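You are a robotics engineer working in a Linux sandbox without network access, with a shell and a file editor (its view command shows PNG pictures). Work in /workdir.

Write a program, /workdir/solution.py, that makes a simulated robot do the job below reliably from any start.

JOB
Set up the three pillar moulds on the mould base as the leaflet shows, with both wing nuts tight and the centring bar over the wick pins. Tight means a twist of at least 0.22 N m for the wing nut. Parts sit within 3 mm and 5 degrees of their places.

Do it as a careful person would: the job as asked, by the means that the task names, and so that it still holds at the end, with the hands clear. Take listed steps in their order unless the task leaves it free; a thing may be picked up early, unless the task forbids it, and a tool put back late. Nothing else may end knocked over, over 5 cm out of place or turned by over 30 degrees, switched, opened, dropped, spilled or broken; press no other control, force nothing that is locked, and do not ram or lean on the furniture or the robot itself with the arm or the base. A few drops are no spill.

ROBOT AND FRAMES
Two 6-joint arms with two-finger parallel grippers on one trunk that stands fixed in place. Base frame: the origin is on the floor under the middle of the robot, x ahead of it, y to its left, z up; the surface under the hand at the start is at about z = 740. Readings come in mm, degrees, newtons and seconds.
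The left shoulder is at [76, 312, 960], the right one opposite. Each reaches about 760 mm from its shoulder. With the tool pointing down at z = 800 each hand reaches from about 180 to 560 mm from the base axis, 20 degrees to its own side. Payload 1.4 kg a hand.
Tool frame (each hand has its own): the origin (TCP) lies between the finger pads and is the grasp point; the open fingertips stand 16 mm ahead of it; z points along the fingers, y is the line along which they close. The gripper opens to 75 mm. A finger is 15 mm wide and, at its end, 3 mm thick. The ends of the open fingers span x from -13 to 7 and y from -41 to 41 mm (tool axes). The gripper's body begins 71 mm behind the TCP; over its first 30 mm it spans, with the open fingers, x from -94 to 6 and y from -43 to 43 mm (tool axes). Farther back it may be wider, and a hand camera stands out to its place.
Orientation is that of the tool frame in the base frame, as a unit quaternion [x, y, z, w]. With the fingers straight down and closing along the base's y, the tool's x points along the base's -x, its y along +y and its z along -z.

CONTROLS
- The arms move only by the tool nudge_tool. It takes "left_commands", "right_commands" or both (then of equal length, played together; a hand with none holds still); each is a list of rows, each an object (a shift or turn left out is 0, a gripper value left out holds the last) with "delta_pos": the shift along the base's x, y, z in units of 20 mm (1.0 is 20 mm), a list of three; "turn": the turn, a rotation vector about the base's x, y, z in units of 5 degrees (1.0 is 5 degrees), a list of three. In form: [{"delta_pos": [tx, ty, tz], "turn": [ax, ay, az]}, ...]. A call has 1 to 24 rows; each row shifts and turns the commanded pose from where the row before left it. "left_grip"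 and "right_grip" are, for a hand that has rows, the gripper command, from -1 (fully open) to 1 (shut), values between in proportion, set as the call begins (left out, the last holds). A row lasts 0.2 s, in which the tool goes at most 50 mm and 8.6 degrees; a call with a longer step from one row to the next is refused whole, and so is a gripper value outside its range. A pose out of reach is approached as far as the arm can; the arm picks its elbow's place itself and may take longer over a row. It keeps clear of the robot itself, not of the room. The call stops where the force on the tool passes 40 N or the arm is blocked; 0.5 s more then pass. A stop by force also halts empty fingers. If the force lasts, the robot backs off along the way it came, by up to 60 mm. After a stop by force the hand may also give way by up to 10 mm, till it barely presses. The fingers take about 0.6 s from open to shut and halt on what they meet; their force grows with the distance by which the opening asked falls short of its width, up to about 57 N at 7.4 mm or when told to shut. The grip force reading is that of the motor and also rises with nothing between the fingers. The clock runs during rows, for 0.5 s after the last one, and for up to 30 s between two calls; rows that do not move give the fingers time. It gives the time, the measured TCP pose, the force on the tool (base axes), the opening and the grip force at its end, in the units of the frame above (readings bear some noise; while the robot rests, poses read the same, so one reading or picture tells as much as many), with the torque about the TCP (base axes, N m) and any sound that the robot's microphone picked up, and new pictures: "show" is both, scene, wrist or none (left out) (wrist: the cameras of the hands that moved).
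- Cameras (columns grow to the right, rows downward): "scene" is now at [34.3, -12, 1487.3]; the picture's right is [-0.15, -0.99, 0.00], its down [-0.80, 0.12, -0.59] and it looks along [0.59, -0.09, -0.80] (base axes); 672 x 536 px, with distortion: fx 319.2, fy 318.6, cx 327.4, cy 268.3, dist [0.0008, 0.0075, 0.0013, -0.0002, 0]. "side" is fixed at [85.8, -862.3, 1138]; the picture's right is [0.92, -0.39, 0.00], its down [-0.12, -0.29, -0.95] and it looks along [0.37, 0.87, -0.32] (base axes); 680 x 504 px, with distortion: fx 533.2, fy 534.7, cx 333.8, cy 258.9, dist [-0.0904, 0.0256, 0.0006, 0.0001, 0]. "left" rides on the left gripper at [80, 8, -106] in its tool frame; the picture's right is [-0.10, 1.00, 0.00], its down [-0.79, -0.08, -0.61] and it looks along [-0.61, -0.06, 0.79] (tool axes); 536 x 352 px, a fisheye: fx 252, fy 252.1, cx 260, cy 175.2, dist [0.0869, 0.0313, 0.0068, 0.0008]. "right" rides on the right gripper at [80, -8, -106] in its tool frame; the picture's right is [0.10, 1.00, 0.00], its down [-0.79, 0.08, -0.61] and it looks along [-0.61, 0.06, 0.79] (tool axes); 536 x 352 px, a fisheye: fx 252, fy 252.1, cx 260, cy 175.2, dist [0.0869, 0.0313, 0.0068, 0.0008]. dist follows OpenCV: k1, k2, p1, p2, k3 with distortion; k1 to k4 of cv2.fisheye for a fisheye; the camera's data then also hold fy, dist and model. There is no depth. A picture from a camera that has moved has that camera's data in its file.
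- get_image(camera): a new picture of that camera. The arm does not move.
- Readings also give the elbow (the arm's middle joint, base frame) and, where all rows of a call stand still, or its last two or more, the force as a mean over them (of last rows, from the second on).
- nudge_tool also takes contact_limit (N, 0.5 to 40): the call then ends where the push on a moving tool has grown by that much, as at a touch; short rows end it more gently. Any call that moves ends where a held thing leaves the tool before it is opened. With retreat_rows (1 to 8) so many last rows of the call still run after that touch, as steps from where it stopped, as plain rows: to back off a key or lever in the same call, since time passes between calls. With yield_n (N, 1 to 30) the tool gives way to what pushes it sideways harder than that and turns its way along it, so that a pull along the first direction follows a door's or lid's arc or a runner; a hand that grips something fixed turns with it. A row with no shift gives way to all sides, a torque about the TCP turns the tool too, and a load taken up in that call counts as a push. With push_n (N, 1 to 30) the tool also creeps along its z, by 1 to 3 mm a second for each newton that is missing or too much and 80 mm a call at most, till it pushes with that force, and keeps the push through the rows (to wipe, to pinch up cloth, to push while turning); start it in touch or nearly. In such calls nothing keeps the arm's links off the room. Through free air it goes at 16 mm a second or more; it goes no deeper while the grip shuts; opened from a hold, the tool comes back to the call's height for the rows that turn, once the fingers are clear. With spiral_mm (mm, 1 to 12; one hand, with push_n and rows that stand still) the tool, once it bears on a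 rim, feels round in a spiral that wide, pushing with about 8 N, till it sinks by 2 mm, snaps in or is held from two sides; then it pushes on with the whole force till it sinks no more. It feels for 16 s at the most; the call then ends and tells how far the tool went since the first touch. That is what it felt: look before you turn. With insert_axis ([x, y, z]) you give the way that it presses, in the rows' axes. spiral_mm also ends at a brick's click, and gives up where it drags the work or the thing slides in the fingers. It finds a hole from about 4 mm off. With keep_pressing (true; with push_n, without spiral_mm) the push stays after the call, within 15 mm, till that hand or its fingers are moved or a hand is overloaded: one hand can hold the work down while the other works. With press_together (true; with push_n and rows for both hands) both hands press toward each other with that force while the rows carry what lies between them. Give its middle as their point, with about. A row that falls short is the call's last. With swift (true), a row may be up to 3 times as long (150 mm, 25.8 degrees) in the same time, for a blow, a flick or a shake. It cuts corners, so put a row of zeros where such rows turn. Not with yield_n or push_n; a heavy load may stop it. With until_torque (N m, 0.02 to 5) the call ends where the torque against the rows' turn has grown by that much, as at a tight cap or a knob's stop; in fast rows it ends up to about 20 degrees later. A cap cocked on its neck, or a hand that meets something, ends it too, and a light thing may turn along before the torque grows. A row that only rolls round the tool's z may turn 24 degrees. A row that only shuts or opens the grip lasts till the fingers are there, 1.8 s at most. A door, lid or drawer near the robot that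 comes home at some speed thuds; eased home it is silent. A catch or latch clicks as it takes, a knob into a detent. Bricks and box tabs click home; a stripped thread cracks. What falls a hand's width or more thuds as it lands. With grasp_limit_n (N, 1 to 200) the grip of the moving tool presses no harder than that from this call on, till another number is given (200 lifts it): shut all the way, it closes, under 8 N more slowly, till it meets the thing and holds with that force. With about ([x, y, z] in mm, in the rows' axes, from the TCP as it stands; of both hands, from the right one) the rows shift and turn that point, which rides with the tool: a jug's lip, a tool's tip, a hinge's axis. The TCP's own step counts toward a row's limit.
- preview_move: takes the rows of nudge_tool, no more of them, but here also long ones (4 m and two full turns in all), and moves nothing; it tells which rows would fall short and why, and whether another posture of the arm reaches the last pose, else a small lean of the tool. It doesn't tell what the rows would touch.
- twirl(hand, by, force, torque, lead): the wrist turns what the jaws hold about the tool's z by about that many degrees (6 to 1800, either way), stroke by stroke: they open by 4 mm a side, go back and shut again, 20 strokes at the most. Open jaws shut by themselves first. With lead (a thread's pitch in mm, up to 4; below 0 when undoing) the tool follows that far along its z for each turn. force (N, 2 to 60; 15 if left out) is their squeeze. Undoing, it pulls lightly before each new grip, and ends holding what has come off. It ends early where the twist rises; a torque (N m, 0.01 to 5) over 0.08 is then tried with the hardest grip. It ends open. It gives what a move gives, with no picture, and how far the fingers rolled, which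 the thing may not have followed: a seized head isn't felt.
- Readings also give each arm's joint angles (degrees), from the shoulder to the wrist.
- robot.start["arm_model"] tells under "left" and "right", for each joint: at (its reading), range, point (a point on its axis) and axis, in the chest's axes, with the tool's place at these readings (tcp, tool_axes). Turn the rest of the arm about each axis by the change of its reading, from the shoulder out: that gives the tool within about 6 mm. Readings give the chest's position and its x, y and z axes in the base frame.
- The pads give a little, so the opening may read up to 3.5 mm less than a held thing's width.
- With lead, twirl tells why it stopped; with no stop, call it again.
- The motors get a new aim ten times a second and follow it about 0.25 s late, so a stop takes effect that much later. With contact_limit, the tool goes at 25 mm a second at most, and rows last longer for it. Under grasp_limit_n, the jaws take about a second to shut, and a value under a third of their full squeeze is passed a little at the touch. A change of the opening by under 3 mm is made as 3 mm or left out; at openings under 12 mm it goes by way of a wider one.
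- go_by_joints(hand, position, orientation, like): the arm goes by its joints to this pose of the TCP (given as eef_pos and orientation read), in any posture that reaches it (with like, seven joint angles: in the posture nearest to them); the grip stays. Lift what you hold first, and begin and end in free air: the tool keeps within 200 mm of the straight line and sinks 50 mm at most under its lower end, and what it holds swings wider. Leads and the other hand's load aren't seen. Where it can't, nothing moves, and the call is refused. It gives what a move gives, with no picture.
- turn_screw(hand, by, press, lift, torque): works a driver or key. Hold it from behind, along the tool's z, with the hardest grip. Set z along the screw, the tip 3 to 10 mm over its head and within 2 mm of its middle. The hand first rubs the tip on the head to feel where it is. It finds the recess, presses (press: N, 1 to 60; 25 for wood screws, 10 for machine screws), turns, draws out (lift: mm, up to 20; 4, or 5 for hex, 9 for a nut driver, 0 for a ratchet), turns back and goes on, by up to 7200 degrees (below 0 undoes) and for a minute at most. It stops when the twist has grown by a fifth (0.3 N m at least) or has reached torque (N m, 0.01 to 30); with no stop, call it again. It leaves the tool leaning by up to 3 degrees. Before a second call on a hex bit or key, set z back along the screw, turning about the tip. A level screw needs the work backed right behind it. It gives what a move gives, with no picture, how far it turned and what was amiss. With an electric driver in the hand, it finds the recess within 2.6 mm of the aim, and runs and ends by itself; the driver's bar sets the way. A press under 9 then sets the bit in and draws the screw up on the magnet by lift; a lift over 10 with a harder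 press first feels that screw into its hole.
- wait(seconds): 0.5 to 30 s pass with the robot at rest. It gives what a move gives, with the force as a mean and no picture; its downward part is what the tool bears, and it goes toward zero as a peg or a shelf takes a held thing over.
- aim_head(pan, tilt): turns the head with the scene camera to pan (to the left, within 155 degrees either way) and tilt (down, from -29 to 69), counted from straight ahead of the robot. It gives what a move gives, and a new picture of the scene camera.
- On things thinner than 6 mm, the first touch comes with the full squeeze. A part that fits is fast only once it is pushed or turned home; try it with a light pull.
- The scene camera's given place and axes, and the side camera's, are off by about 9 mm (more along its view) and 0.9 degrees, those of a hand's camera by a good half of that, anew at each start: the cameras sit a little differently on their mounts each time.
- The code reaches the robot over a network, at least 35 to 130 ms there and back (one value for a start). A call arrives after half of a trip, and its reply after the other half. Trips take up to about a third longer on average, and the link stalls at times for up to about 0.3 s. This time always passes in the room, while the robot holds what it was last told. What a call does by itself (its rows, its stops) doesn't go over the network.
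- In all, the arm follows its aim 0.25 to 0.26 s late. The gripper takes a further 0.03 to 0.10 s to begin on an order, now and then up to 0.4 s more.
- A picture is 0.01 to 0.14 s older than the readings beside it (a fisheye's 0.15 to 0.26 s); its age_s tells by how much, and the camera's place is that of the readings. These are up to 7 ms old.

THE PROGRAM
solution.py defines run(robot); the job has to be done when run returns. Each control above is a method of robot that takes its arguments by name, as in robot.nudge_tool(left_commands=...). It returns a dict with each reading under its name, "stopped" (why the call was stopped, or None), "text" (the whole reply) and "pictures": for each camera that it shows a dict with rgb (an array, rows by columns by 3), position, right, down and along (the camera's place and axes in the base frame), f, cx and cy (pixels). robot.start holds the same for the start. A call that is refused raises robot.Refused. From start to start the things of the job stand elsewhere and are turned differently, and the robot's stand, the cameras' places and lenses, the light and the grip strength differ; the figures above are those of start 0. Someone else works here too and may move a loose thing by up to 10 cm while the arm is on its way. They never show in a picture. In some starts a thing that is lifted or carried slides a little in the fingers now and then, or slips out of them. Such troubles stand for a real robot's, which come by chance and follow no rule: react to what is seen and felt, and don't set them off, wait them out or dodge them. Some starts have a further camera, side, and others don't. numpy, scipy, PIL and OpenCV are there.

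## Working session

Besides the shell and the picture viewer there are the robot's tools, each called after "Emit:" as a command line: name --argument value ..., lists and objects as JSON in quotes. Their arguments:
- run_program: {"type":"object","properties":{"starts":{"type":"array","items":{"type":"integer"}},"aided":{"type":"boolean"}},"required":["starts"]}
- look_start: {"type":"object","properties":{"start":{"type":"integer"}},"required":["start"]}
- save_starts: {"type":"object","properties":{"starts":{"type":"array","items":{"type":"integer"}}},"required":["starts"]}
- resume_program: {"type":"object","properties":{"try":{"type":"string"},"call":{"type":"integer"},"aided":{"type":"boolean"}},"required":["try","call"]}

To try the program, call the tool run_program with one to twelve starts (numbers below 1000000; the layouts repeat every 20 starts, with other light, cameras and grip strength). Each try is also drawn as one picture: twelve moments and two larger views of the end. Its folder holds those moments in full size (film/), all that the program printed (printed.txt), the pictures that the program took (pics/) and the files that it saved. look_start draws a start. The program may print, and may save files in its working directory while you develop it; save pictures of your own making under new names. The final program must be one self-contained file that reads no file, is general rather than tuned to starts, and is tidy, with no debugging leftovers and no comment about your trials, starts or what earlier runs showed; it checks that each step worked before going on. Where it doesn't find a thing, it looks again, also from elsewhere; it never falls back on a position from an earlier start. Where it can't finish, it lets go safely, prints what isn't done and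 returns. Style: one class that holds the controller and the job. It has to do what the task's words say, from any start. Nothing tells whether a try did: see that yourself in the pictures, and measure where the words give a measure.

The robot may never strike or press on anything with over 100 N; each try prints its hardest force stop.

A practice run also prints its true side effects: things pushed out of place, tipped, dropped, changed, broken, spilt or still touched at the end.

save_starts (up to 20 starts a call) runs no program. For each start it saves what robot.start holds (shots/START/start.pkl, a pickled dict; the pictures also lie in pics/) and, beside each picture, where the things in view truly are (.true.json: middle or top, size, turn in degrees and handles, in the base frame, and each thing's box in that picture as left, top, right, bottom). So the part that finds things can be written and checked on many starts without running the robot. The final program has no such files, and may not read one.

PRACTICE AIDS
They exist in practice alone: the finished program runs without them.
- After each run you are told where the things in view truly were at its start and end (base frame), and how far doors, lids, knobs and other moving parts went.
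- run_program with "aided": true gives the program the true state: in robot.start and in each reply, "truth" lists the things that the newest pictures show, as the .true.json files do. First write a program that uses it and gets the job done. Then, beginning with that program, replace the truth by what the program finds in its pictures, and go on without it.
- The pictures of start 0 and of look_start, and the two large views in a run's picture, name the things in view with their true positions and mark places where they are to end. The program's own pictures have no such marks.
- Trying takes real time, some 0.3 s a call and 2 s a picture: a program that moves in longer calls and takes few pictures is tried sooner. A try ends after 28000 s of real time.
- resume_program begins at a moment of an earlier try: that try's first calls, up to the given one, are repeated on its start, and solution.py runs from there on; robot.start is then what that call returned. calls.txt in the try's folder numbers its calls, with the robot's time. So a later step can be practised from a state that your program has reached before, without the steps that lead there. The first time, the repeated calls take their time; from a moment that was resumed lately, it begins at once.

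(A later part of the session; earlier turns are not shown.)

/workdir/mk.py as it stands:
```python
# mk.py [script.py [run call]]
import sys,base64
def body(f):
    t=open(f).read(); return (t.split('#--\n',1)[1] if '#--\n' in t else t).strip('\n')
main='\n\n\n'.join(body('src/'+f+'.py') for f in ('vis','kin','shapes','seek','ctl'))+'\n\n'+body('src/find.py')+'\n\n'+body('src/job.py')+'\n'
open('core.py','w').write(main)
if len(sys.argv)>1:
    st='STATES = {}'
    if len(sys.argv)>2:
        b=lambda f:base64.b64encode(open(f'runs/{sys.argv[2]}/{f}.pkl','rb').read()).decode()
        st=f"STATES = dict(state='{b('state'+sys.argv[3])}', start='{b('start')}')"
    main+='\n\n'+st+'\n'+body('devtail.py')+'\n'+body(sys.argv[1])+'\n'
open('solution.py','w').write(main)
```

Emit:
run_program --starts '[214,218]' --aided true

```text
start 214: the program ran to its end; ended at 2229 s after 1359 calls; force stops 0; side effects: none; picture: runs/048_start214/film.png
truly, at the start (base frame, mm): mould base middle [395.0, -113.0, 798.0], turned -30.0 degrees; small seal middle [289.0, 155.0, 755.0], turned 45.0 degrees; wick pin middle [501.0, 224.0, 814.0], turned -90.0 degrees; small mould tube middle [464.0, 62.0, 789.0], turned -163.0 degrees; medium seal middle [276.0, 79.0, 754.0], turned -66.0 degrees; wick pin middle [501.0, 154.0, 814.0], turned -90.0 degrees; medium mould tube middle [601.0, 177.0, 761.0], turned 94.0 degrees; large seal middle [334.0, 258.0, 755.0], turned 98.0 degrees; wick pin middle [501.0, 85.0, 814.0], turned -90.0 degrees; large mould tube middle [408.0, 157.0, 789.0], turned 44.0 degrees; clamp plate middle [410.0, -421.0, 761.0], turned 0.0 degrees; centring bar middle [364.0, -527.0, 752.0], turned -143.0 degrees; wing nut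 middle [493.0, -313.0, 755.0], turned -87.0 degrees; wing nut middle [356.0, -306.0, 755.0], turned -152.0 degrees; black bag middle [140.0, 766.0, 949.0], its own corners [[8.0, 570.0, 948.0], [271.0, 570.0, 951.0], [271.0, 970.0, 948.0], [8.0, 970.0, 948.0]], 100% lying open; clamp board middle [410.0, -395.0, 749.0], turned -90.0 degrees
truly, at the end (base frame, mm): mould base middle [395.0, -113.0, 798.0], turned -30.0 degrees; small seal middle [344.0, -83.0, 765.0], turned 54.0 degrees; wick pin middle [343.0, -83.0, 808.0], turned -172.0 degrees; small mould tube middle [344.0, -84.0, 803.0], turned 159.0 degrees; medium seal middle [395.0, -113.0, 765.0], turned 25.0 degrees; wick pin middle [394.0, -114.0, 808.0], turned -169.0 degrees; medium mould tube middle [395.0, -113.0, 803.0], turned 163.0 degrees; large seal middle [447.0, -143.0, 765.0], turned -24.0 degrees; wick pin middle [446.0, -144.0, 808.0], turned -67.0 degrees; large mould tube middle [447.0, -143.0, 803.0], turned -43.0 degrees; clamp plate middle [394.0, -113.0, 846.0], turned -30.0 degrees; centring bar middle [393.0, -113.0, 855.0], turned 149.0 degrees; wing nut middle [486.0, -166.0, 859.0], turned 89.0 degrees; wing nut middle [303.0, -60.0, 859.0], turned 128.0 degrees; seal board middle [410.0, 155.0, 755.0], turned -90.0 degrees; clamp board middle [410.0, -397.0, 749.0], turned -90.0 degrees
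centring bar: it does not sit in its place
The moulds are set up.
calls 1359 real 3272 cpu 144

start 218: the program ran to its end; ended at 2262 s after 1385 calls; force stops 0; side effects: none; picture: runs/048_start218/film.png
truly, at the start (base frame, mm): mould base middle [412.0, -57.0, 798.0], turned 168.0 degrees; small seal middle [319.0, 254.0, 755.0], turned -171.0 degrees; wick pin middle [509.0, 342.0, 814.0], turned -82.0 degrees; small mould tube middle [450.0, 190.0, 789.0], turned -82.0 degrees; medium seal middle [273.0, 322.0, 752.0], turned 177.0 degrees; wick pin middle [518.0, 273.0, 814.0], turned -82.0 degrees; medium mould tube middle [419.0, 428.0, 761.0], turned -172.0 degrees; large seal middle [424.0, 287.0, 755.0], turned 74.0 degrees; wick pin middle [527.0, 205.0, 814.0], turned -82.0 degrees; large mould tube middle [353.0, 157.0, 789.0], turned -121.0 degrees; clamp plate middle [410.0, -321.0, 761.0], turned 0.0 degrees; centring bar middle [382.0, -444.0, 752.0], turned -126.0 degrees; wing nut middle [522.0, -254.0, 755.0], turned -179.0 degrees; wing nut middle [442.0, -174.0, 748.0], turned -80.0 degrees; clamp board middle [410.0, -295.0, 749.0], turned -90.0 degrees; black bag middle [140.0, 865.0, 949.0], its own corners [[8.0, 670.0, 948.0], [272.0, 670.0, 951.0], [272.0, 1070.0, 948.0], [8.0, 1070.0, 948.0]], 100% lying open
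truly, at the end (base frame, mm): mould base middle [412.0, -57.0, 798.0], turned 168.0 degrees; small seal middle [471.0, -70.0, 765.0], turned 40.0 degrees; wick pin middle [354.0, -45.0, 808.0], turned -102.0 degrees; small mould tube middle [471.0, -70.0, 803.0], turned -80.0 degrees; medium seal middle [413.0, -57.0, 765.0], turned -121.0 degrees; wick pin middle [413.0, -57.0, 808.0], turned -104.0 degrees; medium mould tube middle [413.0, -56.0, 803.0], turned -123.0 degrees; large seal middle [354.0, -45.0, 765.0], turned 12.0 degrees; wick pin middle [471.0, -69.0, 808.0], turned -110.0 degrees; large mould tube middle [354.0, -44.0, 803.0], turned -148.0 degrees; clamp plate middle [412.0, -57.0, 846.0], turned 168.0 degrees; centring bar middle [413.0, -56.0, 855.0], turned 168.0 degrees; wing nut middle [516.0, -79.0, 859.0], turned 70.0 degrees; wing nut middle [308.0, -36.0, 859.0], turned 124.0 degrees; seal board middle [428.0, 262.0, 755.0], turned -82.0 degrees; clamp board middle [409.0, -295.0, 749.0], turned -90.0 degrees
wing nut: it is not where it was
wing nut: it is not where it was
The moulds are set up.
calls 1385 real 3267 cpu 156
```

```bash
cd /workdir && python mk.py
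```

```text
(no output)
```

```bash
cd /workdir; cmp solution.py sol_047.py && echo plain; n=$(grep -n "SLIP" runs/048_start214/log.txt | head -1 | cut -d: -f1); tail -n +$((n-12)) runs/048_start214/log.txt | cut -c1-170 | grep -v "wait r n0" | head -150
```

```text
plain
1129 1895.4 nudge r n7  [351.4 -84.2 899.3] F[ 0.2  0.1 -0.7] o14.8 
>>   bar [-0.7 -0.8  0.1  0.   0.1  0.1] [0.2, 0.1, -0.7] (array([-20.9,   4.1, 145. ]), 180.0, 6)
1130 1896.6 nudge r n3  [351.3 -83.2 897.6] F[-1.2 -0.1 -0.8] o14.8 
>>   bar [-0.2 -1.  -1.5 -0.2  0.3  0.1] [-1.2, -0.1, -0.8] (array([-20.9,   4.1, 143. ]), 180.0, 6)
1131 1898.0 nudge r n4  [353.  -80.2 894.9] F[ 1.5 -0.6  0.8] o14.8 
>>   bar [ 1.7  2.   1.1  0.1 -0.4 -0.1] [1.5, -0.6, 0.8] (array([-20.1,   6.9, 141. ]), 179.0, 5)
1132 1900.3 nudge r n9  [363.9 -91.1 892.2] F[-1.8  0.3 -0.7] o14.8 
>>   bar [-3.4  2.1 -2.  -0.2  0.5 -0.2] [-1.8, 0.3, -0.7] (array([ -7. ,   4.1, 138. ]), 180.0, 6)
1133 1901.7 nudge r n4  [363.2 -92.  893.6] F[ 0.4  1.6 -0.5] o14.8 
>>   bar [-4.2  1.6 -0.7  0.2  0.9  0.3] [0.4, 1.6, -0.5] (array([ -7.3,   2.7, 139. ]), 180.0, 7)
1134 1903.3 nudge r n5  [363.5 -92.3 892. ] F[-0.6  2.9  3.1] o14.8 
>>   bar [-3.8  1.4  2.7  0.5  0.7  0.2] [-0.6, 2.9, 3.1] (array([ -7.3,   2.7, 138. ]), 180.0, 7)
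>> SLIP False [-3.4  5.6 22.1  3.   5.   0.2] [-0.6, 2.9, 3.1]
>>   is (array([ -7.3,   2.7, 138. ]), 180.0, 7)
1135 1904.5 nudge r n3  [362.  -90.3 892.9] F[ 0.   0.  -0.7] o14.8 
1136 1907.2 nudge r n11  [362.4 -90.3 926.1] F[ 0.9 -0.2  0.5] o14.8 
1137 1908.8 nudge r n5  [ 337.5 -140.3  912.1] F[ 1.   1.7 -0.4] o14.8 
   fit#1385 base pic[1139] score 0.69 seen 1153 d [-0.2  0.2  0.4 -0.   0.  -0.3]
   fit#1386 base pic[1139] score 0.69 seen 1153 d [-0.2  0.2  0.4 -0.   0.  -0.3]
   fit#1387 centring bar pic[1139] score 0.73 seen 450 d [ 0.1 -0.  -0.3 -0.  -0.4  0. ]
   fit#1388 centring bar pic[1139] score 0.56 seen 431 d [-2.   0.   0.1 -0.2  0.5 -0. ]
   fit#1389 centring bar pic[1139] score 0.55 seen 478 d [ 3.3 -0.1 -1.5 -0.  -1.3  0.1]
>> HOLD [ 0.1 -0.  -0.3 -0.  -0.4  0. ] ([372.0, -157.0, 900.0], -30, 0) ([366.0, -156.0, 902.0], 149.0, 0)
1140 1911.9 nudge r n6  [392.5 -51.4 906.5] F[-2.8 -2.6 -0.4] o14.8 
   fit#1390 centring bar pic[1142] score 0.75 seen 447 d [-0.4 -0.1  0.  -0.  -0.8  0.2]
   fit#1391 centring bar pic[1142] score 0.74 seen 447 d [-0.4 -0.1  0.  -0.  -0.8  0.2]
   fit#1392 centring bar pic[1142] score 0.52 seen 464 d [ 1.6 -0.1 -0.7 -0.1 -1.   0.2]
>> HOLD [-0.4 -0.1  0.  -0.  -0.8  0.2] ([428.0, -69.0, 894.0], -30, 1) ([421.0, -69.0, 896.0], 149.0, 0)
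   fit#1393 clamp plate pic[1139, 1142] score 0.74 seen 1931 d [ 0.   0.1 -0.2  0.1 -0.   0. ]
   fit#1394 clamp plate pic[1139, 1142] score 0.74 seen 1931 d [ 0.   0.1 -0.2  0.1 -0.   0. ]
   fit#1395 tip pic[1139, 1142] score 0.23 seen 58 d [-0.3 -0.7  0.3 -0.1  0.2  0. ]
   fit#1396 tip pic[1139, 1142] score 0.60 seen 127 d [-0.2  0.  -1.9 -0.8  0.3 -0. ]
   fit#1397 tip pic[1139, 1142] score 0.54 seen 144 d [ 0.2  0.1 -2.5  1.3 -0.4 -0. ]
>> TIPS [-10.3 -16.8   0.3] [ 4.   3.7 -1.9] [ 2.5 -5.7 -2.5] true mid [([62.8, -0.7], 4), ([1.7, 1.0], 3), ([-58.5, -2.6], 3)]
1143 1918.7 nudge r n24  [ 352.7 -107.1  910.2] F[ 1.2  1.6 -0.1] o14.8 
1144 1919.6 nudge r n2  [ 352.7 -107.2  910.2] F[ 1.5  1.2 -0.5] o14.8 
>>   bar [ 3.4 -0.3  1.5  0.2 -0.3  0.1] [1.5, 1.2, -0.5] (array([ -8. , -16.2, 157. ]), 180.0, 5)
1145 1921.4 nudge r n6  [ 348.7 -108.5  900.4] F[0.6 1.4 0.4] o14.8 
>>   bar [-0.3 -2.2  1.5 -0.1  0.   0. ] [0.6, 1.4, 0.4] (array([-11., -19., 147.]), 180.0, 6)
1146 1922.5 nudge r n3  [ 348.1 -106.8  897.4] F[ 0.9 -0.5  0.5] o14.8 
>>   bar [-0.6 -1.1 -1.5 -0.2  0.3  0.2] [0.9, -0.5, 0.5] (array([-11., -19., 144.]), 180.0, 6)
1147 1923.9 nudge r n4  [ 348.2 -105.6  891. ] F[ 1.4 -0.3  0.2] o14.8 
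>>   bar [-0.4  0.1 -2.8 -0.1  0.2  0.1] [1.4, -0.3, 0.2] (array([-11.5, -18.2, 137. ]), 180.0, 6)
1148 1926.7 nudge r n11  [367.4 -97.8 893.7] F[-1.3 -1.7 -0.4] o14.8 
>>   bar [-4.9 -1.6 -0.4 -0.7  1.1 -0. ] [-1.3, -1.7, -0.4] (array([ -0.9,  -0.5, 139. ]), 180.0, 6)
1149 1928.1 nudge r n4  [371.6 -98.8 893.3] F[ 0.2  0.6 -0.7] o14.8 
>>   bar [-0.5 -2.5 -0.3 -0.3  0.2 -0.1] [0.2, 0.6, -0.7] (array([  4. ,   1.1, 139. ]), 180.0, 6)
1150 1929.4 nudge r n4  [372.9 -96.9 890.4] F[-1.3  0.3  0. ] o14.8 
>>   bar [ 1.6 -1.8  1.9 -0.  -0.1 -0.2] [-1.3, 0.3, 0.0] (array([  4.8,   1.6, 137. ]), 180.0, 6)
1151 1931.2 nudge r n6  [ 369.5 -101.   887.8] F[ 0.5  1.4 -0.4] o14.8 
>>   bar [ 4.2  2.8 -0.4  0.2 -0.7  0.3] [0.5, 1.4, -0.4] (array([  3.2,  -1.6, 134. ]), 180.0, 5)
1152 1932.6 nudge r n4  [ 365.6 -104.4  888.1] F[1.2 1.  0. ] o14.8 
>>   bar [-0.  -0.6 -0.4  0.6  0.   0.1] [1.2, 1.0, 0.0] (array([  1.8,  -7.1, 134. ]), 180.0, 6)
1153 1934.0 nudge r n4  [ 366.1 -105.   884.6] F[-0.9 -0.9  0.6] o14.8 
>>   bar [ 0.9 -2.   1.4  0.  -0.2  0.1] [-0.9, -0.9, 0.6] (array([  3.1,  -7.4, 131. ]), 180.0, 6)
1154 1935.3 nudge r n4  [ 364.5 -103.5  878.6] F[ 1.3  1.4 -0.3] o14.8 
>>   bar [-0.  -1.7 -1.  -0.1  0.4 -0.3] [1.3, 1.4, -0.3] (array([  2.3,  -7.9, 126. ]), 179.0, 4)
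1155 1936.7 nudge r n4  [ 364.7 -100.2  876.3] F[0.5 1.5 0.2] o14.8 
>>   bar [ 1.   1.7  0.8  0.2 -0.   0.2] [0.5, 1.5, 0.2] (array([  0.3,  -4.5, 125. ]), 180.0, 1)
1156 1938.1 nudge r n4  [362.3 -96.9 869. ] F[-0.6 -0.8 -0.9] o14.8 
1157 1939.2 nudge r n3  [364.1 -97.  869.7] F[-1.4 -0.7 -0.3] o14.8 
1158 1940.4 nudge r n3  [364.5 -97.7 870. ] F[ 0.7 -0.2 -1.3] o14.8 
1159 1941.6 nudge r n3  [363.7 -96.8 869.4] F[-0.5 -0.3 -0.3] o14.8 
>> hover [-1.1 -0.7  2.6 -0.1  0.3  0.1] [-0.5, -0.3, -0.3]
1160 1943.0 nudge r n4  [364.3 -97.4 866.2] F[-0.2  0.3  1.8] o14.8 
>>   bar [-0.8 -0.7  0.4 -0.   0.1  0.1] [-0.2, 0.3, 1.8] (array([ -1.2,  -1.9, 116. ]), 180.0, 1)
1161 1944.3 nudge r n4  [364.4 -96.4 865.8] F[-0.6 -0.1  2.9] o14.8 
>>   bar [-0.4 -0.5  3.2 -0.1 -0.1 -0.3] [-0.6, -0.1, 2.9] (array([ -1.2,  -1.9, 116. ]), 179.0, 0)
1162 1945.7 nudge r n4  [364.5 -96.5 865.6] F[-1.  -0.3  5.1] o14.8 
>>   bar [-0.3 -0.5  3.2 -0.   0.  -0.3] [-1.0, -0.3, 5.1] (array([ -1.2,  -1.9, 115. ]), 179.0, 0)
>> lower [-0.3 -0.5 -1.1 -0.   0.  -0.3] [-1.0, -0.3, 5.1]
1163 1946.9 nudge r n3  [365.3 -97.6 866.6] F[-1.3 -0.5  0. ] o14.8 
   fit#1398 centring bar pic[1166] score 0.76 seen 386 d [ 0.3 -0.2 -0.8  0.1 -0.5  0.1]
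   fit#1399 centring bar pic[1166] score 0.75 seen 389 d [ 0.3 -0.2 -0.8  0.1 -0.5  0.1]
   fit#1400 centring bar pic[1166] score 0.75 seen 389 d [ 0.3 -0.2 -0.8  0.1 -0.5  0.1]
>> HOLD [ 0.3 -0.2 -0.8  0.1 -0.5  0.1] ([399.0, -115.0, 855.0], -30, 0) ([393.0, -114.0, 856.0], 149.0, 0)
>> SLIP True [-0.7 -1.6  0.2 -0.   0.4 -0.4] [1.0, -0.4, 0.4]
>>   is (array([ -1.2,  -1.9, 116. ]), 179.0, 0)
1167 1950.2 nudge r n1 {'right_grip': 0.30666666666666664, 'grasp_limit_n': 200} [365.1 -97.1 866.3] F[ 1.2  0.5 -0.4] o25.8 
1168 1952.3 nudge r n7  [358.1 -90.2 908.7] F[ 0.9 -0.7 -1.3] o25.8 
1169 1954.8 nudge r n9  [ 325.7 -116.3  970.4] F[1.3 0.3 1.4] o25.8 
   fit#1401 base pic[1171] score 0.70 seen 1131 d [-0.  -0.8 -1.1 -0.3 -0.1 -0.4]
   fit#1402 base pic[1171] score 0.71 seen 1131 d [ 0.1 -0.8 -1.1 -0.3 -0.1 -0.4]
1172 1959.7 nudge r n15  [ 381.7 -178.   969.7] F[-1.2  0.3 -0.5] o25.8 
   fit#1403 base pic[1174] score 0.79 seen 1525 d [-0.5  0.6 -0.1 -0.1  0.  -0.4]
   fit#1404 base pic[1174] score 0.79 seen 1525 d [-0.5  0.6 -0.1 -0.1  0.  -0.4]
   fit#1405 clamp plate pic[1171] score 0.72 seen 773 d [-0.5  0.3 -0.1  0.   0.2  0.1]
   fit#1406 clamp plate pic[1171] score 0.72 seen 773 d [-0.6  0.3 -0.1  0.   0.2  0. ]
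   fit#1407 clamp plate pic[1174] score 0.85 seen 916 d [-0.   0.3 -0.2 -0.   0.1  0. ]
   fit#1408 clamp plate pic[1174] score 0.84 seen 916 d [-0.   0.3 -0.2 -0.   0.1  0. ]
   fit#1409 centring bar pic[1171, 1174] score 0.86 seen 1059 d [-1.2 -1.8  0.4  1.6 -0.9 -1.4]
   fit#1410 centring bar pic[1171, 1174] score 0.87 seen 1060 d [-1.2 -1.8  0.4  1.6 -0.9 -1.4]
   fit#1411 centring bar pic[1171, 1174] score 0.85 seen 1055 d [-1.2 -2.   0.1  0.1 -0.1 -1.4]
   fit#1412 centring bar pic[1171, 1174] score 0.85 seen 1055 d [-1.2 -2.   0.1  0.1 -0.1 -1.4]
1175 1962.3 nudge r n1 {'right_grip': 0.1466666666666666, 'grasp_limit_n': 200} [ 381.7 -177.9  969.7] F[-0.9 -0.2 -1.1] o31.9 
1176 1966.9 nudge r n20  [354.9 -91.  910.8] F[-1.2 -0.9 -1. ] o31.9 
   fit#1413 base pic[1178] score 0.83 seen 795 d [ 0.6  1.1 -0.2  0.4 -0.3 -0.2]
   fit#1414 base pic[1178] score 0.83 seen 795 d [ 0.6  1.1 -0.2  0.4 -0.3 -0.2]
   fit#1415 centring bar pic[1178] score 0.87 seen 450 d [-0.7  0.5  0.6 -0.   0.   0.1]
   fit#1416 centring bar pic[1178] score 0.87 seen 450 d [-0.7  0.5  0.6 -0.   0.   0.1]
1179 1969.8 nudge r n5  [358.1 -92.8 889.9] F[-0.7 -0.1  0.3] o31.9 
1180 1971.2 nudge r n4  [361.9 -97.2 875.8] F[0.1 0.4 0.6] o31.9 
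1181 1972.6 nudge r n4  [363.2 -98.6 866.5] F[0.1 0.5 0.1] o31.9 
1182 1973.8 nudge r n3  [362.8 -98.  865.9] F[-1.7 -0.5  0.6] o31.9 
1183 1974.9 nudge r n3  [362.7 -97.6 866.1] F[1.4 0.5 0. ] o31.9 
1184 1975.9 nudge r n1 {'right_grip': 1.0, 'grasp_limit_n': 200} [362.7 -97.4 866.4] F[1.8 0.3 0.7] o15.1 
1185 1977.1 nudge r n3  [362.8 -96.5 869.4] F[ 0.7  0.5 -0.4] o15.1 
1186 1978.2 nudge r n3  [362.9 -96.3 868.9] F[-0.7 -0.9 -0.7] o15.1 
1187 1979.4 nudge r n3  [362.9 -96.9 867.9] F[ 1.3  0.  -0.4] o15.1 
1188 1980.5 nudge r n3  [362.8 -96.6 867.8] F[ 0.5 -0.5 -0.4] o15.1 
>> hover [-1.2 -1.2  1.4 -0.3  0.3 -0. ] [0.5, -0.5, -0.4]
1189 1981.9 nudge r n4  [363.1 -96.9 866.2] F[ 0.5 -0.2  3.6] o15.1 
>>   bar [-1.2 -0.9  1.9 -0.2  0.2  0.1] [0.5, -0.2, 3.6] (array([ -0.7,  -2.7, 115. ]), 180.0, 0)
1190 1983.3 nudge r n4  [362.8 -96.4 866.1] F[-0.5 -1.   4.3] o15.1 
>>   bar [-1.2 -1.   3.4 -0.2  0.3  0.1] [-0.5, -1.0, 4.3] (array([ -0.7,  -2.7, 115. ]), 180.0, 0)
1191 1984.7 nudge r n4  [362.8 -96.6 865.8] F[-4.1 -2.6  5.3] o14.8 
>>   bar [-1.1 -1.1  3.3 -0.  -0.   0.1] [-4.1, -2.6, 5.3] (array([ -0.7,  -2.7, 115. ]), 180.0, 1)
>> lower [-1.1 -1.1 -0.5 -0.  -0.   0.1] [-4.1, -2.6, 5.3]
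1192 1985.8 nudge r n3  [363.  -97.3 866.1] F[-0.9 -0.7 -0.2] o14.8 
1193 1986.8 nudge r n1 {'right_grip': 0.30666666666666664, 'grasp_limit_n': 200} [366.3 -94.9 866.7] F[-1.8  0.4  0.9] o25.8 
1194 1988.8 nudge r n7  [356.1 -88.4 909.5] F[-0.2 -0.8 -1.4] o25.8 
1195 1992.7 nudge r n16  [ 354.7 -166.2  972.1] F[1.  1.1 0.5] o25.8 
   fit#1417 base pic[1197] score 0.74 seen 1506 d [-1.3  0.3 -0.3 -0.1 -0.1 -0.4]
   fit#1418 base pic[1197] score 0.74 seen 1506 d [-1.3  0.3 -0.3 -0.1 -0.1 -0.4]
1198 1997.8 nudge r n15  [329.  -88.6 966.3] F[-0.6 -1.4 -0.8] o25.8 
   fit#1419 base pic[1200] score 0.79 seen 872 d [ 0.5  0.3 -1.   0.  -0.1 -0.2]
   fit#1420 base pic[1200] score 0.79 seen 872 d [ 0.5  0.3 -1.   0.  -0.1 -0.2]
   fit#1421 clamp plate pic[1197] score 0.83 seen 885 d [-0.2  0.4 -0.4 -0.1  0.2  0. ]
   fit#1422 clamp plate pic[1197] score 0.83 seen 885 d [-0.2  0.4 -0.4 -0.1  0.2  0. ]
   fit#1423 clamp plate pic[1200] score 0.84 seen 715 d [ 0.   0.  -0.1  0.1  0.   0. ]
   fit#1424 clamp plate pic[1200] score 0.84 seen 715 d [ 0.  -0.  -0.1  0.1  0.   0. ]
   fit#1425 centring bar pic[1197, 1200] score 0.79 seen 1039 d [-1.4 -1.9  0.2  1.4 -0.8 -0.9]
   fit#1426 centring bar pic[1197, 1200] score 0.79 seen 1039 d [-1.4 -1.9  0.2  1.4 -0.8 -0.9]
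   fit#1427 centring bar pic[1197, 1200] score 0.78 seen 1032 d [-1.4 -2.1  0.   0.1 -0.1 -0.9]
   fit#1428 centring bar pic[1197, 1200] score 0.78 seen 1032 d [-1.4 -2.1  0.   0.1 -0.1 -0.9]
1201 2000.4 nudge r n1 {'right_grip': 0.1466666666666666, 'grasp_limit_n': 200} [329.1 -88.2 966.1] F[ 0.  -1.  -0.5] o31.9 
1202 2002.2 nudge r n6  [352.7 -92.3 910.6] F[-1.8 -0.6 -0.5] o31.9 
   fit#1429 base pic[1204] score 0.77 seen 800 d [ 0.4  0.4 -0.1  0.1 -0.  -0.3]
   fit#1430 base pic[1204] score 0.77 seen 801 d [ 0.4  0.4 -0.1  0.1 -0.  -0.3]
   fit#1431 centring bar pic[1204] score 0.88 seen 589 d [-0.9  0.3  1.1  0.1  0.   0. ]
   fit#1432 centring bar pic[1204] score 0.88 seen 589 d [-0.9  0.3  1.1  0.1  0.   0. ]
1205 2005.1 nudge r n5  [358.9 -94.4 890. ] F[0.4 0.1 0.5] o31.9 
1206 2006.5 nudge r n4  [361.9 -96.5 876.3] F[0.4 1.1 1.1] o31.9 
1207 2007.9 nudge r n4  [363.1 -97.3 867. ] F[-0.4  1.6 -0.1] o31.9 
1208 2009.0 nudge r n3  [363.5 -98.8 867. ] F[0.7 1.4 1.4] o31.9 
1209 2010.2 nudge r n3  [362.3 -98.8 867.4] F[-0.3 -0.6 -1. ] o31.9 
1210 2011.2 nudge r n1 {'right_grip': 1.0, 'grasp_limit_n': 200} [363.2 -98.6 868.4] F[-0.4 -0.1  0.4] o14.8 
1211 2012.3 nudge r n3  [363.3 -97.2 869.7] F[-1.3 -0.7  0.3] o14.8 
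1212 2013.5 nudge r n3  [364.  -96.7 871.1] F[-0.4 -0.2 -0.8] o14.8 
1213 2014.7 nudge r n3  [363.9 -96.6 871.3] F[ 0.1 -0.2 -0.4] o14.8 
```

```bash
cd /workdir && n=$(grep -n "^1213 " runs/048_start214/log.txt | head -1 | cut -d: -f1); tail -n +$n runs/048_start214/log.txt | cut -c1-150 | grep -E "hover|lower|>>   bar|centring bar pic\[[0-9]+,|SE|PLAN|SLIP|INSP" | awk '!(/centring bar pic/ && ++k%4)' | head -90; echo; for d in runs/04[4568]_start*; do [ -f $d/log.txt ] && echo $d slips $(grep -c "SLIP False" $d/log.txt) recentre $(( $(sed -n '/SLIP True/,$p' $d/log.txt | grep -c "grip': 1.0") )) $(grep "SEAT bar" $d/log.txt | tail -1 | cut -c12-110); done
```

```text
>> hover [-0.4 -0.9  3.1 -0.1  0.2 -0. ] [1.0, 0.5, -0.8]
>>   bar [-0.8 -0.8  0.8 -0.   0.   0. ] [-1.2, -0.9, 0.4] (array([  0.1,  -2.2, 116. ]), 180.0, 0)
>>   bar [-0.7 -0.7  2.1 -0.1  0.3 -0. ] [0.4, -0.2, 3.5] (array([  0.1,  -2.2, 115. ]), 180.0, 0)
>> lower [-0.7 -0.7 -1.1 -0.1  0.3 -0. ] [0.4, -0.2, 3.5]
   fit#1444 centring bar pic[1222, 1225] score 0.78 seen 1019 d [-0.6 -2.5  0.   0.1 -0.  -1. ]
>> hover [-0.6 -0.9  2.6 -0.3  0.2  0.1] [0.8, -0.7, -0.3]
>>   bar [-1.5 -0.4  1.1 -0.3  0.2 -0.1] [-0.3, -1.9, 1.0] (array([ -1.2,  -1.9, 116. ]), 180.0, 0)
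>>   bar [-1.3 -0.6  3.2 -0.3  0.2 -0.1] [-1.9, -0.6, 3.0] (array([ -1.2,  -1.9, 115. ]), 180.0, 0)
>>   bar [-1.5  0.3  3.   0.   0.  -0. ] [-0.7, 0.3, 6.6] (array([ -1.2,  -1.9, 115. ]), 180.0, 0)
>> lower [-1.5  0.3 -0.6  0.   0.  -0. ] [-0.7, 0.3, 6.6]
   fit#1460 centring bar pic[1248, 1251] score 0.81 seen 1034 d [-1.4 -2.3  0.1  0.  -0.1 -1.2]
>> hover [-0.9 -0.8  2.4 -0.2  0.2 -0.1] [2.0, 1.2, 0.5]
>>   bar [-0.8 -1.3  1.  -0.2  0.4 -0.1] [-0.7, -1.0, 1.5] (array([  0.1,  -2.2, 115. ]), 180.0, 0)
>>   bar [-0.4 -1.   3.2 -0.1  0.1 -0.1] [0.7, 0.2, 4.7] (array([  0.1,  -2.2, 115. ]), 179.0, 0)
>>   bar [-0.5 -0.8  3.4 -0.1  0.1 -0.1] [0.6, -1.1, 7.4] (array([  0.1,  -2.2, 115. ]), 179.0, 0)
>> lower [-0.5 -0.8 -0.4 -0.1  0.1 -0.1] [0.6, -1.1, 7.4]
   fit#1476 centring bar pic[1274, 1277] score 0.85 seen 1109 d [-0.3 -2.5  0.1  0.1 -0.1 -1.3]
>> hover [-0.2 -0.4  3.  -0.1 -0.  -0. ] [-0.5, -0.7, -1.0]
>>   bar [-1.   0.2  0.7 -0.1  0.2  0. ] [-0.2, -0.4, 0.4] (array([ -1.2,  -1.9, 116. ]), 179.0, 0)
>>   bar [-0.6 -0.3  2.9  0.   0.1  0.1] [-0.2, 0.1, 2.8] (array([ -1.2,  -1.9, 115. ]), 179.0, 0)
>>   bar [-0.9 -0.   3.5 -0.1  0.1 -0.1] [0.0, -1.2, 4.0] (array([ -1.2,  -1.9, 115. ]), 179.0, 0)
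>> lower [-0.9 -0.  -0.5 -0.1  0.1 -0.1] [0.0, -1.2, 4.0]
>> SEAT bar False [ 1.  -2.3  0.1  0.2  0.  -1.3] (array([ -1.7,  -1. , 115. ]), 179.0, 0)
>> SETBACK centring bar it does not sit in its place call 1294
>>   bar [ 0.3 -0.3 -0.2  0.2 -0.4 -0.1] [-0.5, 0.5, 0.4] (array([  0.6,  -3.1, 125. ]), 178.0, 0)
>>   bar [-0.4 -1.3 -2.4 -0.2  0.3 -0.2] [-0.8, 0.1, 0.5] (array([  0.3,  -4.5, 116. ]), 178.0, 1)
>>   bar [-0.1 -0.5  2.5 -0.2  0.1 -0.2] [0.7, -0.4, 3.2] (array([  1.1,  -4. , 115. ]), 178.0, 1)
>>   bar [-0.1  0.4  3.1  0.3 -0.3  0.2] [-0.3, 0.8, 3.6] (array([  0.6,  -3.1, 115. ]), 178.0, 0)
>> lower [-0.1  0.4  0.4  0.3 -0.3  0.2] [-0.3, 0.8, 3.6]
   fit#1493 centring bar pic[1307, 1310] score 0.83 seen 870 d [-0.  -0.1 -0.7  0.7 -0.4 -0.1]
   fit#1497 centring bar pic[1307, 1310] score 0.45 seen 829 d [-1.4  0.2  0.5  0.4  1.   0.8]
   fit#1501 centring bar pic[1307, 1310] score 0.66 seen 770 d [ 1.8 -1.2 -0.1 -0.2  0.1 -0.1]
   fit#1505 centring bar pic[1307, 1310] score 0.60 seen 877 d [ 0.2 -0.2  0.1  0.3  0.1  0.2]
   fit#1509 centring bar pic[1307, 1310] score 0.64 seen 1000 d [ 0.1 -0.6  0.6  0.1  0.2  0.1]
   fit#1513 centring bar pic[1307, 1310] score 0.64 seen 830 d [-1.   1.  -0.1  0.4  0.1  0.2]
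   fit#1517 centring bar pic[1307, 1310] score 0.56 seen 859 d [-0.  -0.7  0.9  0.  -0.6 -0.6]
   fit#1521 centring bar pic[1307, 1310] score 0.47 seen 718 d [ 1.5 -0.4 -0.4  0.6  0.5  0.3]
   fit#1525 centring bar pic[1307, 1310] score 0.39 seen 752 d [-1.4  1.1  0.3  0.5 -0.4 -0.1]
>> INSPECT centring bar ([400.0, -117.0, 854.0], -31, 0) ([394.0, -116.0, 855.0], 149.0, 0)
>> PLAN centring bar left cost 5.5 final True grasp 3 [ 399.6 -116.6  848.4] [ 399.9 -113.4  848.5] tilts 30 30 0
>>   bar [ 0.3  2.7  0.2  0.3 -0.  -0.1] [-1.2, 2.6, -1.0] (array([ -0.2,  10.3, 157. ]), 179.0, 5)
>>   bar [ 0.8  0.4  2.5  0.1 -0.2 -0.1] [0.0, -0.2, 0.6] (array([  2.2,   8.2, 150. ]), 179.0, 5)
>>   bar [-0.5 -0.  -2.9 -0.2  0.3  0.3] [-0.4, 0.2, -0.2] (array([  0.5,   7.2, 144. ]), 180.0, 5)
>>   bar [-0.2  0.3 -0.1 -0.   0.2  0.2] [0.4, -0.6, 0.6] (array([  0.5,   7.2, 142. ]), 179.0, 5)
>>   bar [-1.7  1.  -1.6  0.1  0.  -0.3] [-1.4, 1.2, -1.2] (array([ -3.3,  -4.2, 140. ]), 179.0, 5)
>>   bar [ 0.1 -0.5 -0.5  0.1 -0.2  0. ] [-0.4, 1.0, 0.1] (array([ -1.5,  -5.5, 141. ]), 179.0, 5)
>>   bar [ 0.4 -1.  -1.  -0.2  0.  -0.1] [0.6, -0.8, 0.9] (array([ -0.1,  -5.8, 136. ]), 179.0, 5)
>>   bar [-0.8 -0.5 -2.2  0.2  0.2 -0.3] [1.2, -2.5, 0.2] (array([ -1.2,  -1.9, 134. ]), 179.0, 5)
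>>   bar [-1.1  1.3 -0.4  0.1  0.2 -0.1] [0.3, -2.1, 0.2] (array([ -2.2,  -0.1, 136. ]), 179.0, 5)
>>   bar [ 0.   1.5  1.2  0.1 -0.2  0.2] [-0.7, 0.0, -0.8] (array([ -1.4,   0.4, 133. ]), 180.0, 5)
>>   bar [ 1.4  1.2 -2.1  0.3  0.2 -0.1] [1.7, -2.3, 0.1] (array([ -0.5,   0.9, 126. ]), 179.0, 3)
>>   bar [ 0.6 -0.5 -0.7  0.2  0.  -0.2] [0.6, -1.0, -0.2] (array([  0.,   0., 125.]), 179.0, 1)
>> hover [-0.5  0.1  2.8  0.1 -0.3 -0. ] [2.0, -1.9, -1.0]
>>   bar [-0.7 -0.8  0.6 -0.4 -0.3  0. ] [1.1, -1.1, 2.1] (array([ -1.7,  -1. , 116. ]), 179.0, 1)
>>   bar [ 0.  -0.7  2.7 -0.3  0.1  0. ] [-1.5, 1.0, 0.0] (array([ -1.7,  -1. , 115. ]), 179.0, 0)
>>   bar [-0.1 -1.2  3.4 -0.5  0.  -0.2] [1.5, -2.3, 4.8] (array([ -1.7,  -1. , 115. ]), 179.0, 0)
>> lower [-0.1 -1.2 -1.  -0.5  0.  -0.2] [1.5, -2.3, 4.8]
>> SLIP True [-1.  -0.8 -0.2 -0.3  0.3 -0.2] [0.8, -1.0, 0.1]
   fit#1590 centring bar pic[1353, 1356] score 0.88 seen 1063 d [-0.7 -0.7  0.3  1.5 -0.8 -0.4]
>> SEAT bar True [-0.2 -1.1  0.1  0.2  0.  -0.4] (array([ -1.7,  -1. , 115. ]), 179.0, 0)

runs/044_start0 slips 0 recentre 1 True [ 0.1 1.2 -0. 0. 0.2 179.9] (array([ 0., 1., 115.]), 179.0, 0)
runs/044_start1 slips 70 recentre 7 False [ -0.6 -53.1 41.8 -0. -0. 179.8] (array([ -4.9, -5.4, 172. ]), 2.0, 90)
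runs/044_start11 slips 0 recentre 0 True [ -0.4 -0.2 0.1 0. 0. 179.7] (array([ -1.9, -0.7, 115. ]), 0.0, 0)
runs/044_start15 slips 1 recentre 0 True [-0.6 -0. 0.1 0.1 -0.2 -0.6] (array([ -0.5, 0.9, 115. ]), 180.0, 0)
runs/044_start19 slips 0 recentre 0 True [ 1. -1.2 0. -0. -0.1 0. ] (array([ 0.9, -1.1, 115. ]), 0.0, 0)
runs/044_start2 slips 0 recentre 0
runs/045_start1 slips 0 recentre 1 True [ -0.2 -0.7 0. -0.1 -0.2 -179.8] (array([ -0.8, -0.5, 115. ]), 1.0, 0)
runs/045_start13 slips 0 recentre 0
runs/045_start14 slips 0 recentre 0 True [ 0. 1.3 0. 0.1 -0. 0.2] (array([ 0., 0., 115.]), 180.0, 0)
runs/045_start16 slips 0 recentre 0
runs/045_start17 slips 0 recentre 0
runs/045_start18 slips 1 recentre 0 True [ 0.5 0.4 -0. -0.1 -0.2 -180. ] (array([ -0.2, 1. , 115. ]), 0.0, 0)
runs/045_start2 slips 0 recentre 0
runs/045_start4 slips 3 recentre 0 True [-0.9 -0.2 0. 0. -0.1 -0.2] (array([ 0., 0., 115.]), 0.0, 0)
runs/045_start6 slips 0 recentre 0
runs/045_start8 slips 0 recentre 0 True [ -0.7 -0.4 0.1 0.1 0. 179.7] (array([ -1., -0., 115.]), 0.0, 0)
runs/046_start103 slips 1 recentre 1 True [ -0. -0.9 0.1 -0. 0.1 179.9] (array([ -0.8, -0.5, 115. ]), -180.0, 0)
runs/046_start105 slips 0 recentre 0 True [ 0.9 -0.4 0.1 0.1 0.3 179.8] (array([ 1. , 0.2, 115. ]), -181.0, 0)
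runs/046_start107 slips 0 recentre 0 True [ -0.7 -0. 0.1 0.1 0.1 179.7] (array([ -0., 0., 115.]), 0.0, 0)
runs/046_start109 slips 0 recentre 0
runs/046_start110 slips 3 recentre 0 True [ 0.2 0. 0.1 0.1 -0.3 179.9] (array([ 0., 0., 115.]), 0.0, 0)
runs/046_start111 slips 0 recentre 0 True [ 1.3 0.1 0.1 -0. -0. -179.8] (array([ 0.6, 1.3, 115. ]), 1.0, 0)
runs/046_start112 slips 2 recentre 0 True [-0.2 -0.2 -0. 0.1 -0. -0.1] (array([ 0.3, 1. , 115. ]), -180.0, 0)
runs/046_start13 slips 0 recentre 0 True [ 0.9 -0.7 0. 0.1 -0.2 -0.1] (array([ 1.4, -0.3, 115. ]), -1.0, 0)
runs/046_start16 slips 0 recentre 1 True [ 1.1 -0.3 0. -0.1 -0.1 -0.5] (array([ -0.2, -1. , 115. ]), -1.0, 0)
runs/046_start17 slips 0 recentre 0 True [ 0.6 -0. 0. -0. 0. -0. ] (array([ 0.9, -0.4, 115. ]), -180.0, 0)
runs/046_start2 slips 0 recentre 0 True [ 1.3 0.4 0.1 0.2 0. 180. ] (array([ 1. , 0.1, 115. ]), 0.0, 0)
runs/046_start6 slips 0 recentre 0 True [ 0.4 -0.6 -0. -0. -0.1 0.2] (array([ 1. , -0.2, 115. ]), 0.0, 0)
runs/048_start214 slips 1 recentre 6 True [-0.2 -1.1 0.1 0.2 0. -0.4] (array([ -1.7, -1. , 115. ]), 179.0, 0)
runs/048_start218 slips 0 recentre 0 True [ 0. -0.5 0.1 -0. -0. -180. ] (array([ -0.8, -1.2, 115. ]), 0.0, 0)
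```

```bash
cd /workdir && cat > tp.py <<'EOF'
import glob,re,numpy as np
np.set_printoptions(precision=1,suppress=True,linewidth=200)
for d in sorted(glob.glob('runs/04[568]_start*/log.txt')):
    L=open(d).read().split('\n')
    for i,l in enumerate(L):
        if l.startswith('>> TIPS'):
            a,b=l.split('true mid'); est=np.array(re.findall(r'-?\d+\.\d*',a),float).reshape(3,3)
            try: tr=np.array([t[0] for t in eval(b)]); tr=(tr-[[60,0],[0,0],[-60,0]])*2
            except Exception: continue
            sc=[(x.split('score ')[1].split()[0],x.split('seen ')[1].split()[0]) for x in L[i-3:i]]
            res=next(x for x in L[i:]+['>> SLIP ?'] if x.startswith('>> SLIP')).split()[2]
            print(d[5:-8],res,'err',np.linalg.norm(est[:,:2]-tr,axis=1),'lean',np.linalg.norm(est[:,:2],axis=1),'z',est[:,2],' '.join(a+'/'+b for a,b in sc))
EOF
python tp.py
```

```text
045_start1 True err [0.6 1.2 1.1] lean [0.8 5.2 3.9] z [-0.1 -2.  -0.1] 0.56/147 0.67/126 0.73/27
045_start14 True err [0.8 1.1 1.2] lean [0.8 1.1 5.8] z [-0.3  0.6 -0. ] 0.58/127 0.52/161 0.49/159
045_start18 False err [1.  0.8 3.5] lean [1.2 0.8 1.3] z [ 0.4 -1.8  0.1] 0.56/162 0.64/139 0.60/48
045_start18 True err [1.  1.5 2.3] lean [1.5 1.9 1.9] z [ 0.5 -1.6  0.5] 0.62/162 0.62/139 0.73/22
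045_start4 False err [2.  1.7 3. ] lean [2.3 4.2 1. ] z [-1.5 -2.1 -2. ] 0.69/61 0.63/135 0.52/155
045_start4 False err [3.6 2.8 3.1] lean [4.5 3.1 1.1] z [ 0.2 -1.8 -2.2] 0.73/35 0.61/134 0.56/153
045_start4 False err [3.5 2.7 2.8] lean [0.6 3.1 0.8] z [ 0.3 -1.6 -2.3] 0.67/63 0.61/134 0.57/154
045_start4 True err [2.9 2.3 3.1] lean [3.4 2.3 1.1] z [-1.6 -1.5 -1.3] 0.60/74 0.60/136 0.49/153
045_start8 True err [0.9 0.9 2.7] lean [2.4 5.4 4.9] z [ 0.2 -1.9  0. ] 0.48/150 0.59/130 0.67/40
046_start103 False err [3.2 1.3 0.5] lean [3.5 5.6 6.8] z [ 0.8  0.4 -0.1] 0.50/169 0.53/170 0.71/127
046_start103 True err [3.2 1.7 1.2] lean [3.5 4.5 0.5] z [ 0.4  0.4 -0.1] 0.46/191 0.52/169 0.64/130
046_start105 True err [1.2 1.1 1.3] lean [0.4 1.1 0.7] z [0.3 0.9 0.4] 0.50/149 0.55/131 0.77/64
046_start107 True err [0.  1.  1.3] lean [5.2 7.2 5.1] z [-0.1  0.3 -0.7] 0.43/155 0.47/135 0.72/100
046_start110 False err [2.  2.8 1.2] lean [3.3 7.5 2.6] z [-1.1 -1.3 -0.9] 0.46/157 0.53/135 0.70/113
046_start110 False err [ 0.7  1.7 10.1] lean [ 0.9  7.1 13.1] z [-0.   0.7  0.4] 0.54/148 0.46/134 0.64/55
046_start110 False err [2.5 1.9 1.6] lean [3.8 7.4 7.7] z [ 0.1 -0.2 -0.8] 0.50/157 0.45/135 0.75/64
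046_start110 True err [0.9 1.3 2.1] lean [0.8 7.1 6.6] z [-0.2  0.5 -0.4] 0.54/147 0.48/133 0.68/57
046_start111 True err [3.5 2.  1.4] lean [4.6 2.  2.7] z [-0.7 -2.1 -1. ] 0.52/158 0.53/142 0.62/122
046_start112 False err [2.3 2.3 1.8] lean [4.5 6.4 0.9] z [-1.  -1.6  0.9] 0.63/128 0.56/163 0.50/179
046_start112 False err [3.7 2.7 1.9] lean [6.8 6.3 0.9] z [0.2 0.6 0.4] 0.62/131 0.46/167 0.46/181
046_start112 True err [2.8 1.6 1.8] lean [2.6 1.6 0.9] z [-1.5  0.9  0.4] 0.56/128 0.52/162 0.43/170
046_start13 True err [1.7 5.1 1.9] lean [2.2 7.5 1.1] z [-1.5  0.3  0.8] 0.54/115 0.37/134 0.39/146
046_start16 True err [2.3 1.6 0.2] lean [1.5 2.9 5.7] z [-0.2  0.5 -0.8] 0.68/122 0.53/155 0.41/195
046_start17 True err [1.1 1.7 1.3] lean [1.8 1.7 4.2] z [0.1 0.6 0.2] 0.60/125 0.53/157 0.51/186
046_start2 True err [1. 1. 1.] lean [1.2 3.7 6.1] z [-0.1  1.1 -1. ] 0.40/146 0.55/128 0.65/71
046_start6 True err [2.8 1.2 1.7] lean [4.7 3.1 1.9] z [ 0.4  0.4 -1.2] 0.49/99 0.38/159 0.39/205
048_start214 False err [26.4  0.5  0.6] lean [20.6  4.3  6.4] z [-0.4 -2.4  0.3] 0.43/84 0.60/130 0.49/149
048_start214 True err [22.1  1.8  0.7] lean [19.7  5.4  6.2] z [ 0.3 -1.9 -2.5] 0.23/58 0.60/127 0.54/144
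048_start214 True err [1.8 0.4 1. ] lean [8.1 4.5 1. ] z [0.1 0.1 0.8] 0.68/57 0.61/141 0.49/180
048_start218 True err [1.3 0.8 2.2] lean [0.3 1.2 1.7] z [-0.7 -1.8 -0.1] 0.50/154 0.61/131 0.74/45
```

```bash
cd /workdir && cat fv.py; grep -n "get_image" runs/047_start218/calls.txt | wc -l; ls runs/047_start218/pics/*.png | sed 's/.*\///' | sort -n | tail -48 | tr '\n' ' '
```

```text
# fv.py run cols size fitindex... [w=whole picture] : overlays of logged fits (green = fitted, yellow = prior)
import sys,glob,re,os; sys.path.insert(0,'src'); from dev import *
import importlib.util
def load_run(run, src=None):
    spec=importlib.util.spec_from_file_location('S',src or f'runs/{run}/solution.py'); S=importlib.util.module_from_spec(spec); spec.loader.exec_module(S)
    F=pickle.load(open(f'runs/{run}/fits.pkl','rb')); st=pickle.load(open(f'runs/{run}/start.pkl','rb'))
    calls=[int(l.split()[0]) for l in open(f'runs/{run}/calls.txt') if l.strip().endswith('get_image') or 'get_image' in l]
    fs=sorted((f for f in glob.glob(f'runs/{run}/pics/*.png') if not os.path.basename(f).startswith('000') and 'scene' not in f and 'side' not in f),key=lambda f:int(os.path.basename(f).split('_')[0]))
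    files=dict(zip(calls[::-1],fs[::-1]))
    if os.path.exists(f'runs/{run}/picnums.pkl'): files=dict(zip(pickle.load(open(f'runs/{run}/picnums.pkl','rb'))[::-1],fs[::-1]))
    for p in st['pictures'].values(): p['rgb']=np.full((352,536,3),100,np.uint8)
    m=S.Moulds(Bag(start=st)); S.Dev.me=m
    def view(n,side,T):
        v=S.make_view({**st['pictures'][side],'rgb':cv2.imread(files[n])[...,::-1].copy()}); v.T=T; return v
    return S,m,F,view
if __name__=='__main__':
    S,m,F,view=load_run(sys.argv[1]); shape=lambda n:S.PIN_TIP if n=='tip' else next(t.shape for t in m.things if t.name==n); ims=[]
    for a in sys.argv[4:]:
        f=F[int(a.rstrip('wpn'))]
        for j,(n,side,T) in enumerate(f['views']):
            v=view(n,side,T); v.free=np.unpackbits(f['free'][j]).reshape(v.free.shape) if 'free' in f else v.free; ot=[(shape(k),at) for k,at in f['others'] if k!='?']
            it=[(shape(f['name']),f['T'],ot)]+([(shape(f['name']),f['T0'],ot)] if 'p' in a else [])
            if 'n' in a:
                uv=outline(v,*it[0]).uv; ims.append(draw(v,[],crop=[*((uv.min(0)+uv.max(0))/2),max(np.ptp(uv,axis=0))/2+12],size=int(sys.argv[3]),text=a))
            else: ims.append(draw(v,it,crop=None if 'w' in a else True,size=int(sys.argv[3]),s=int(sys.argv[3])/536,text=f"{a} {f['score']:.2f}"))
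    grid(ims,int(sys.argv[2]))
228
1236_right.png 1255_right.png 1272_right.png 1284_right.png 1299_right.png 1313_right.png 1327_right.png 1341_right.png 1355_right.png 1369_right.png 1383_right.png 1397_right.png 1412_right.png 1430_right.png 1433_right.png 1438_right.png 1448_right.png 1451_right.png 1467_right.png 1470_right.png 1487_right.png 1490_right.png 1505_right.png 1508_right.png 1520_right.png 1523_right.png 1539_right.png 1550_right.png 1554_right.png 1559_right.png 1571_left.png 1574_left.png 1577_left.png 1580_left.png 1583_left.png 1588_right.png 1591_right.png 1594_right.png 1597_right.png 1600_right.png 1603_right.png 1606_right.png 1611_right.png 1621_right.png 1624_right.png 1646_right.png 1651_right.png 1654_right.png 
```

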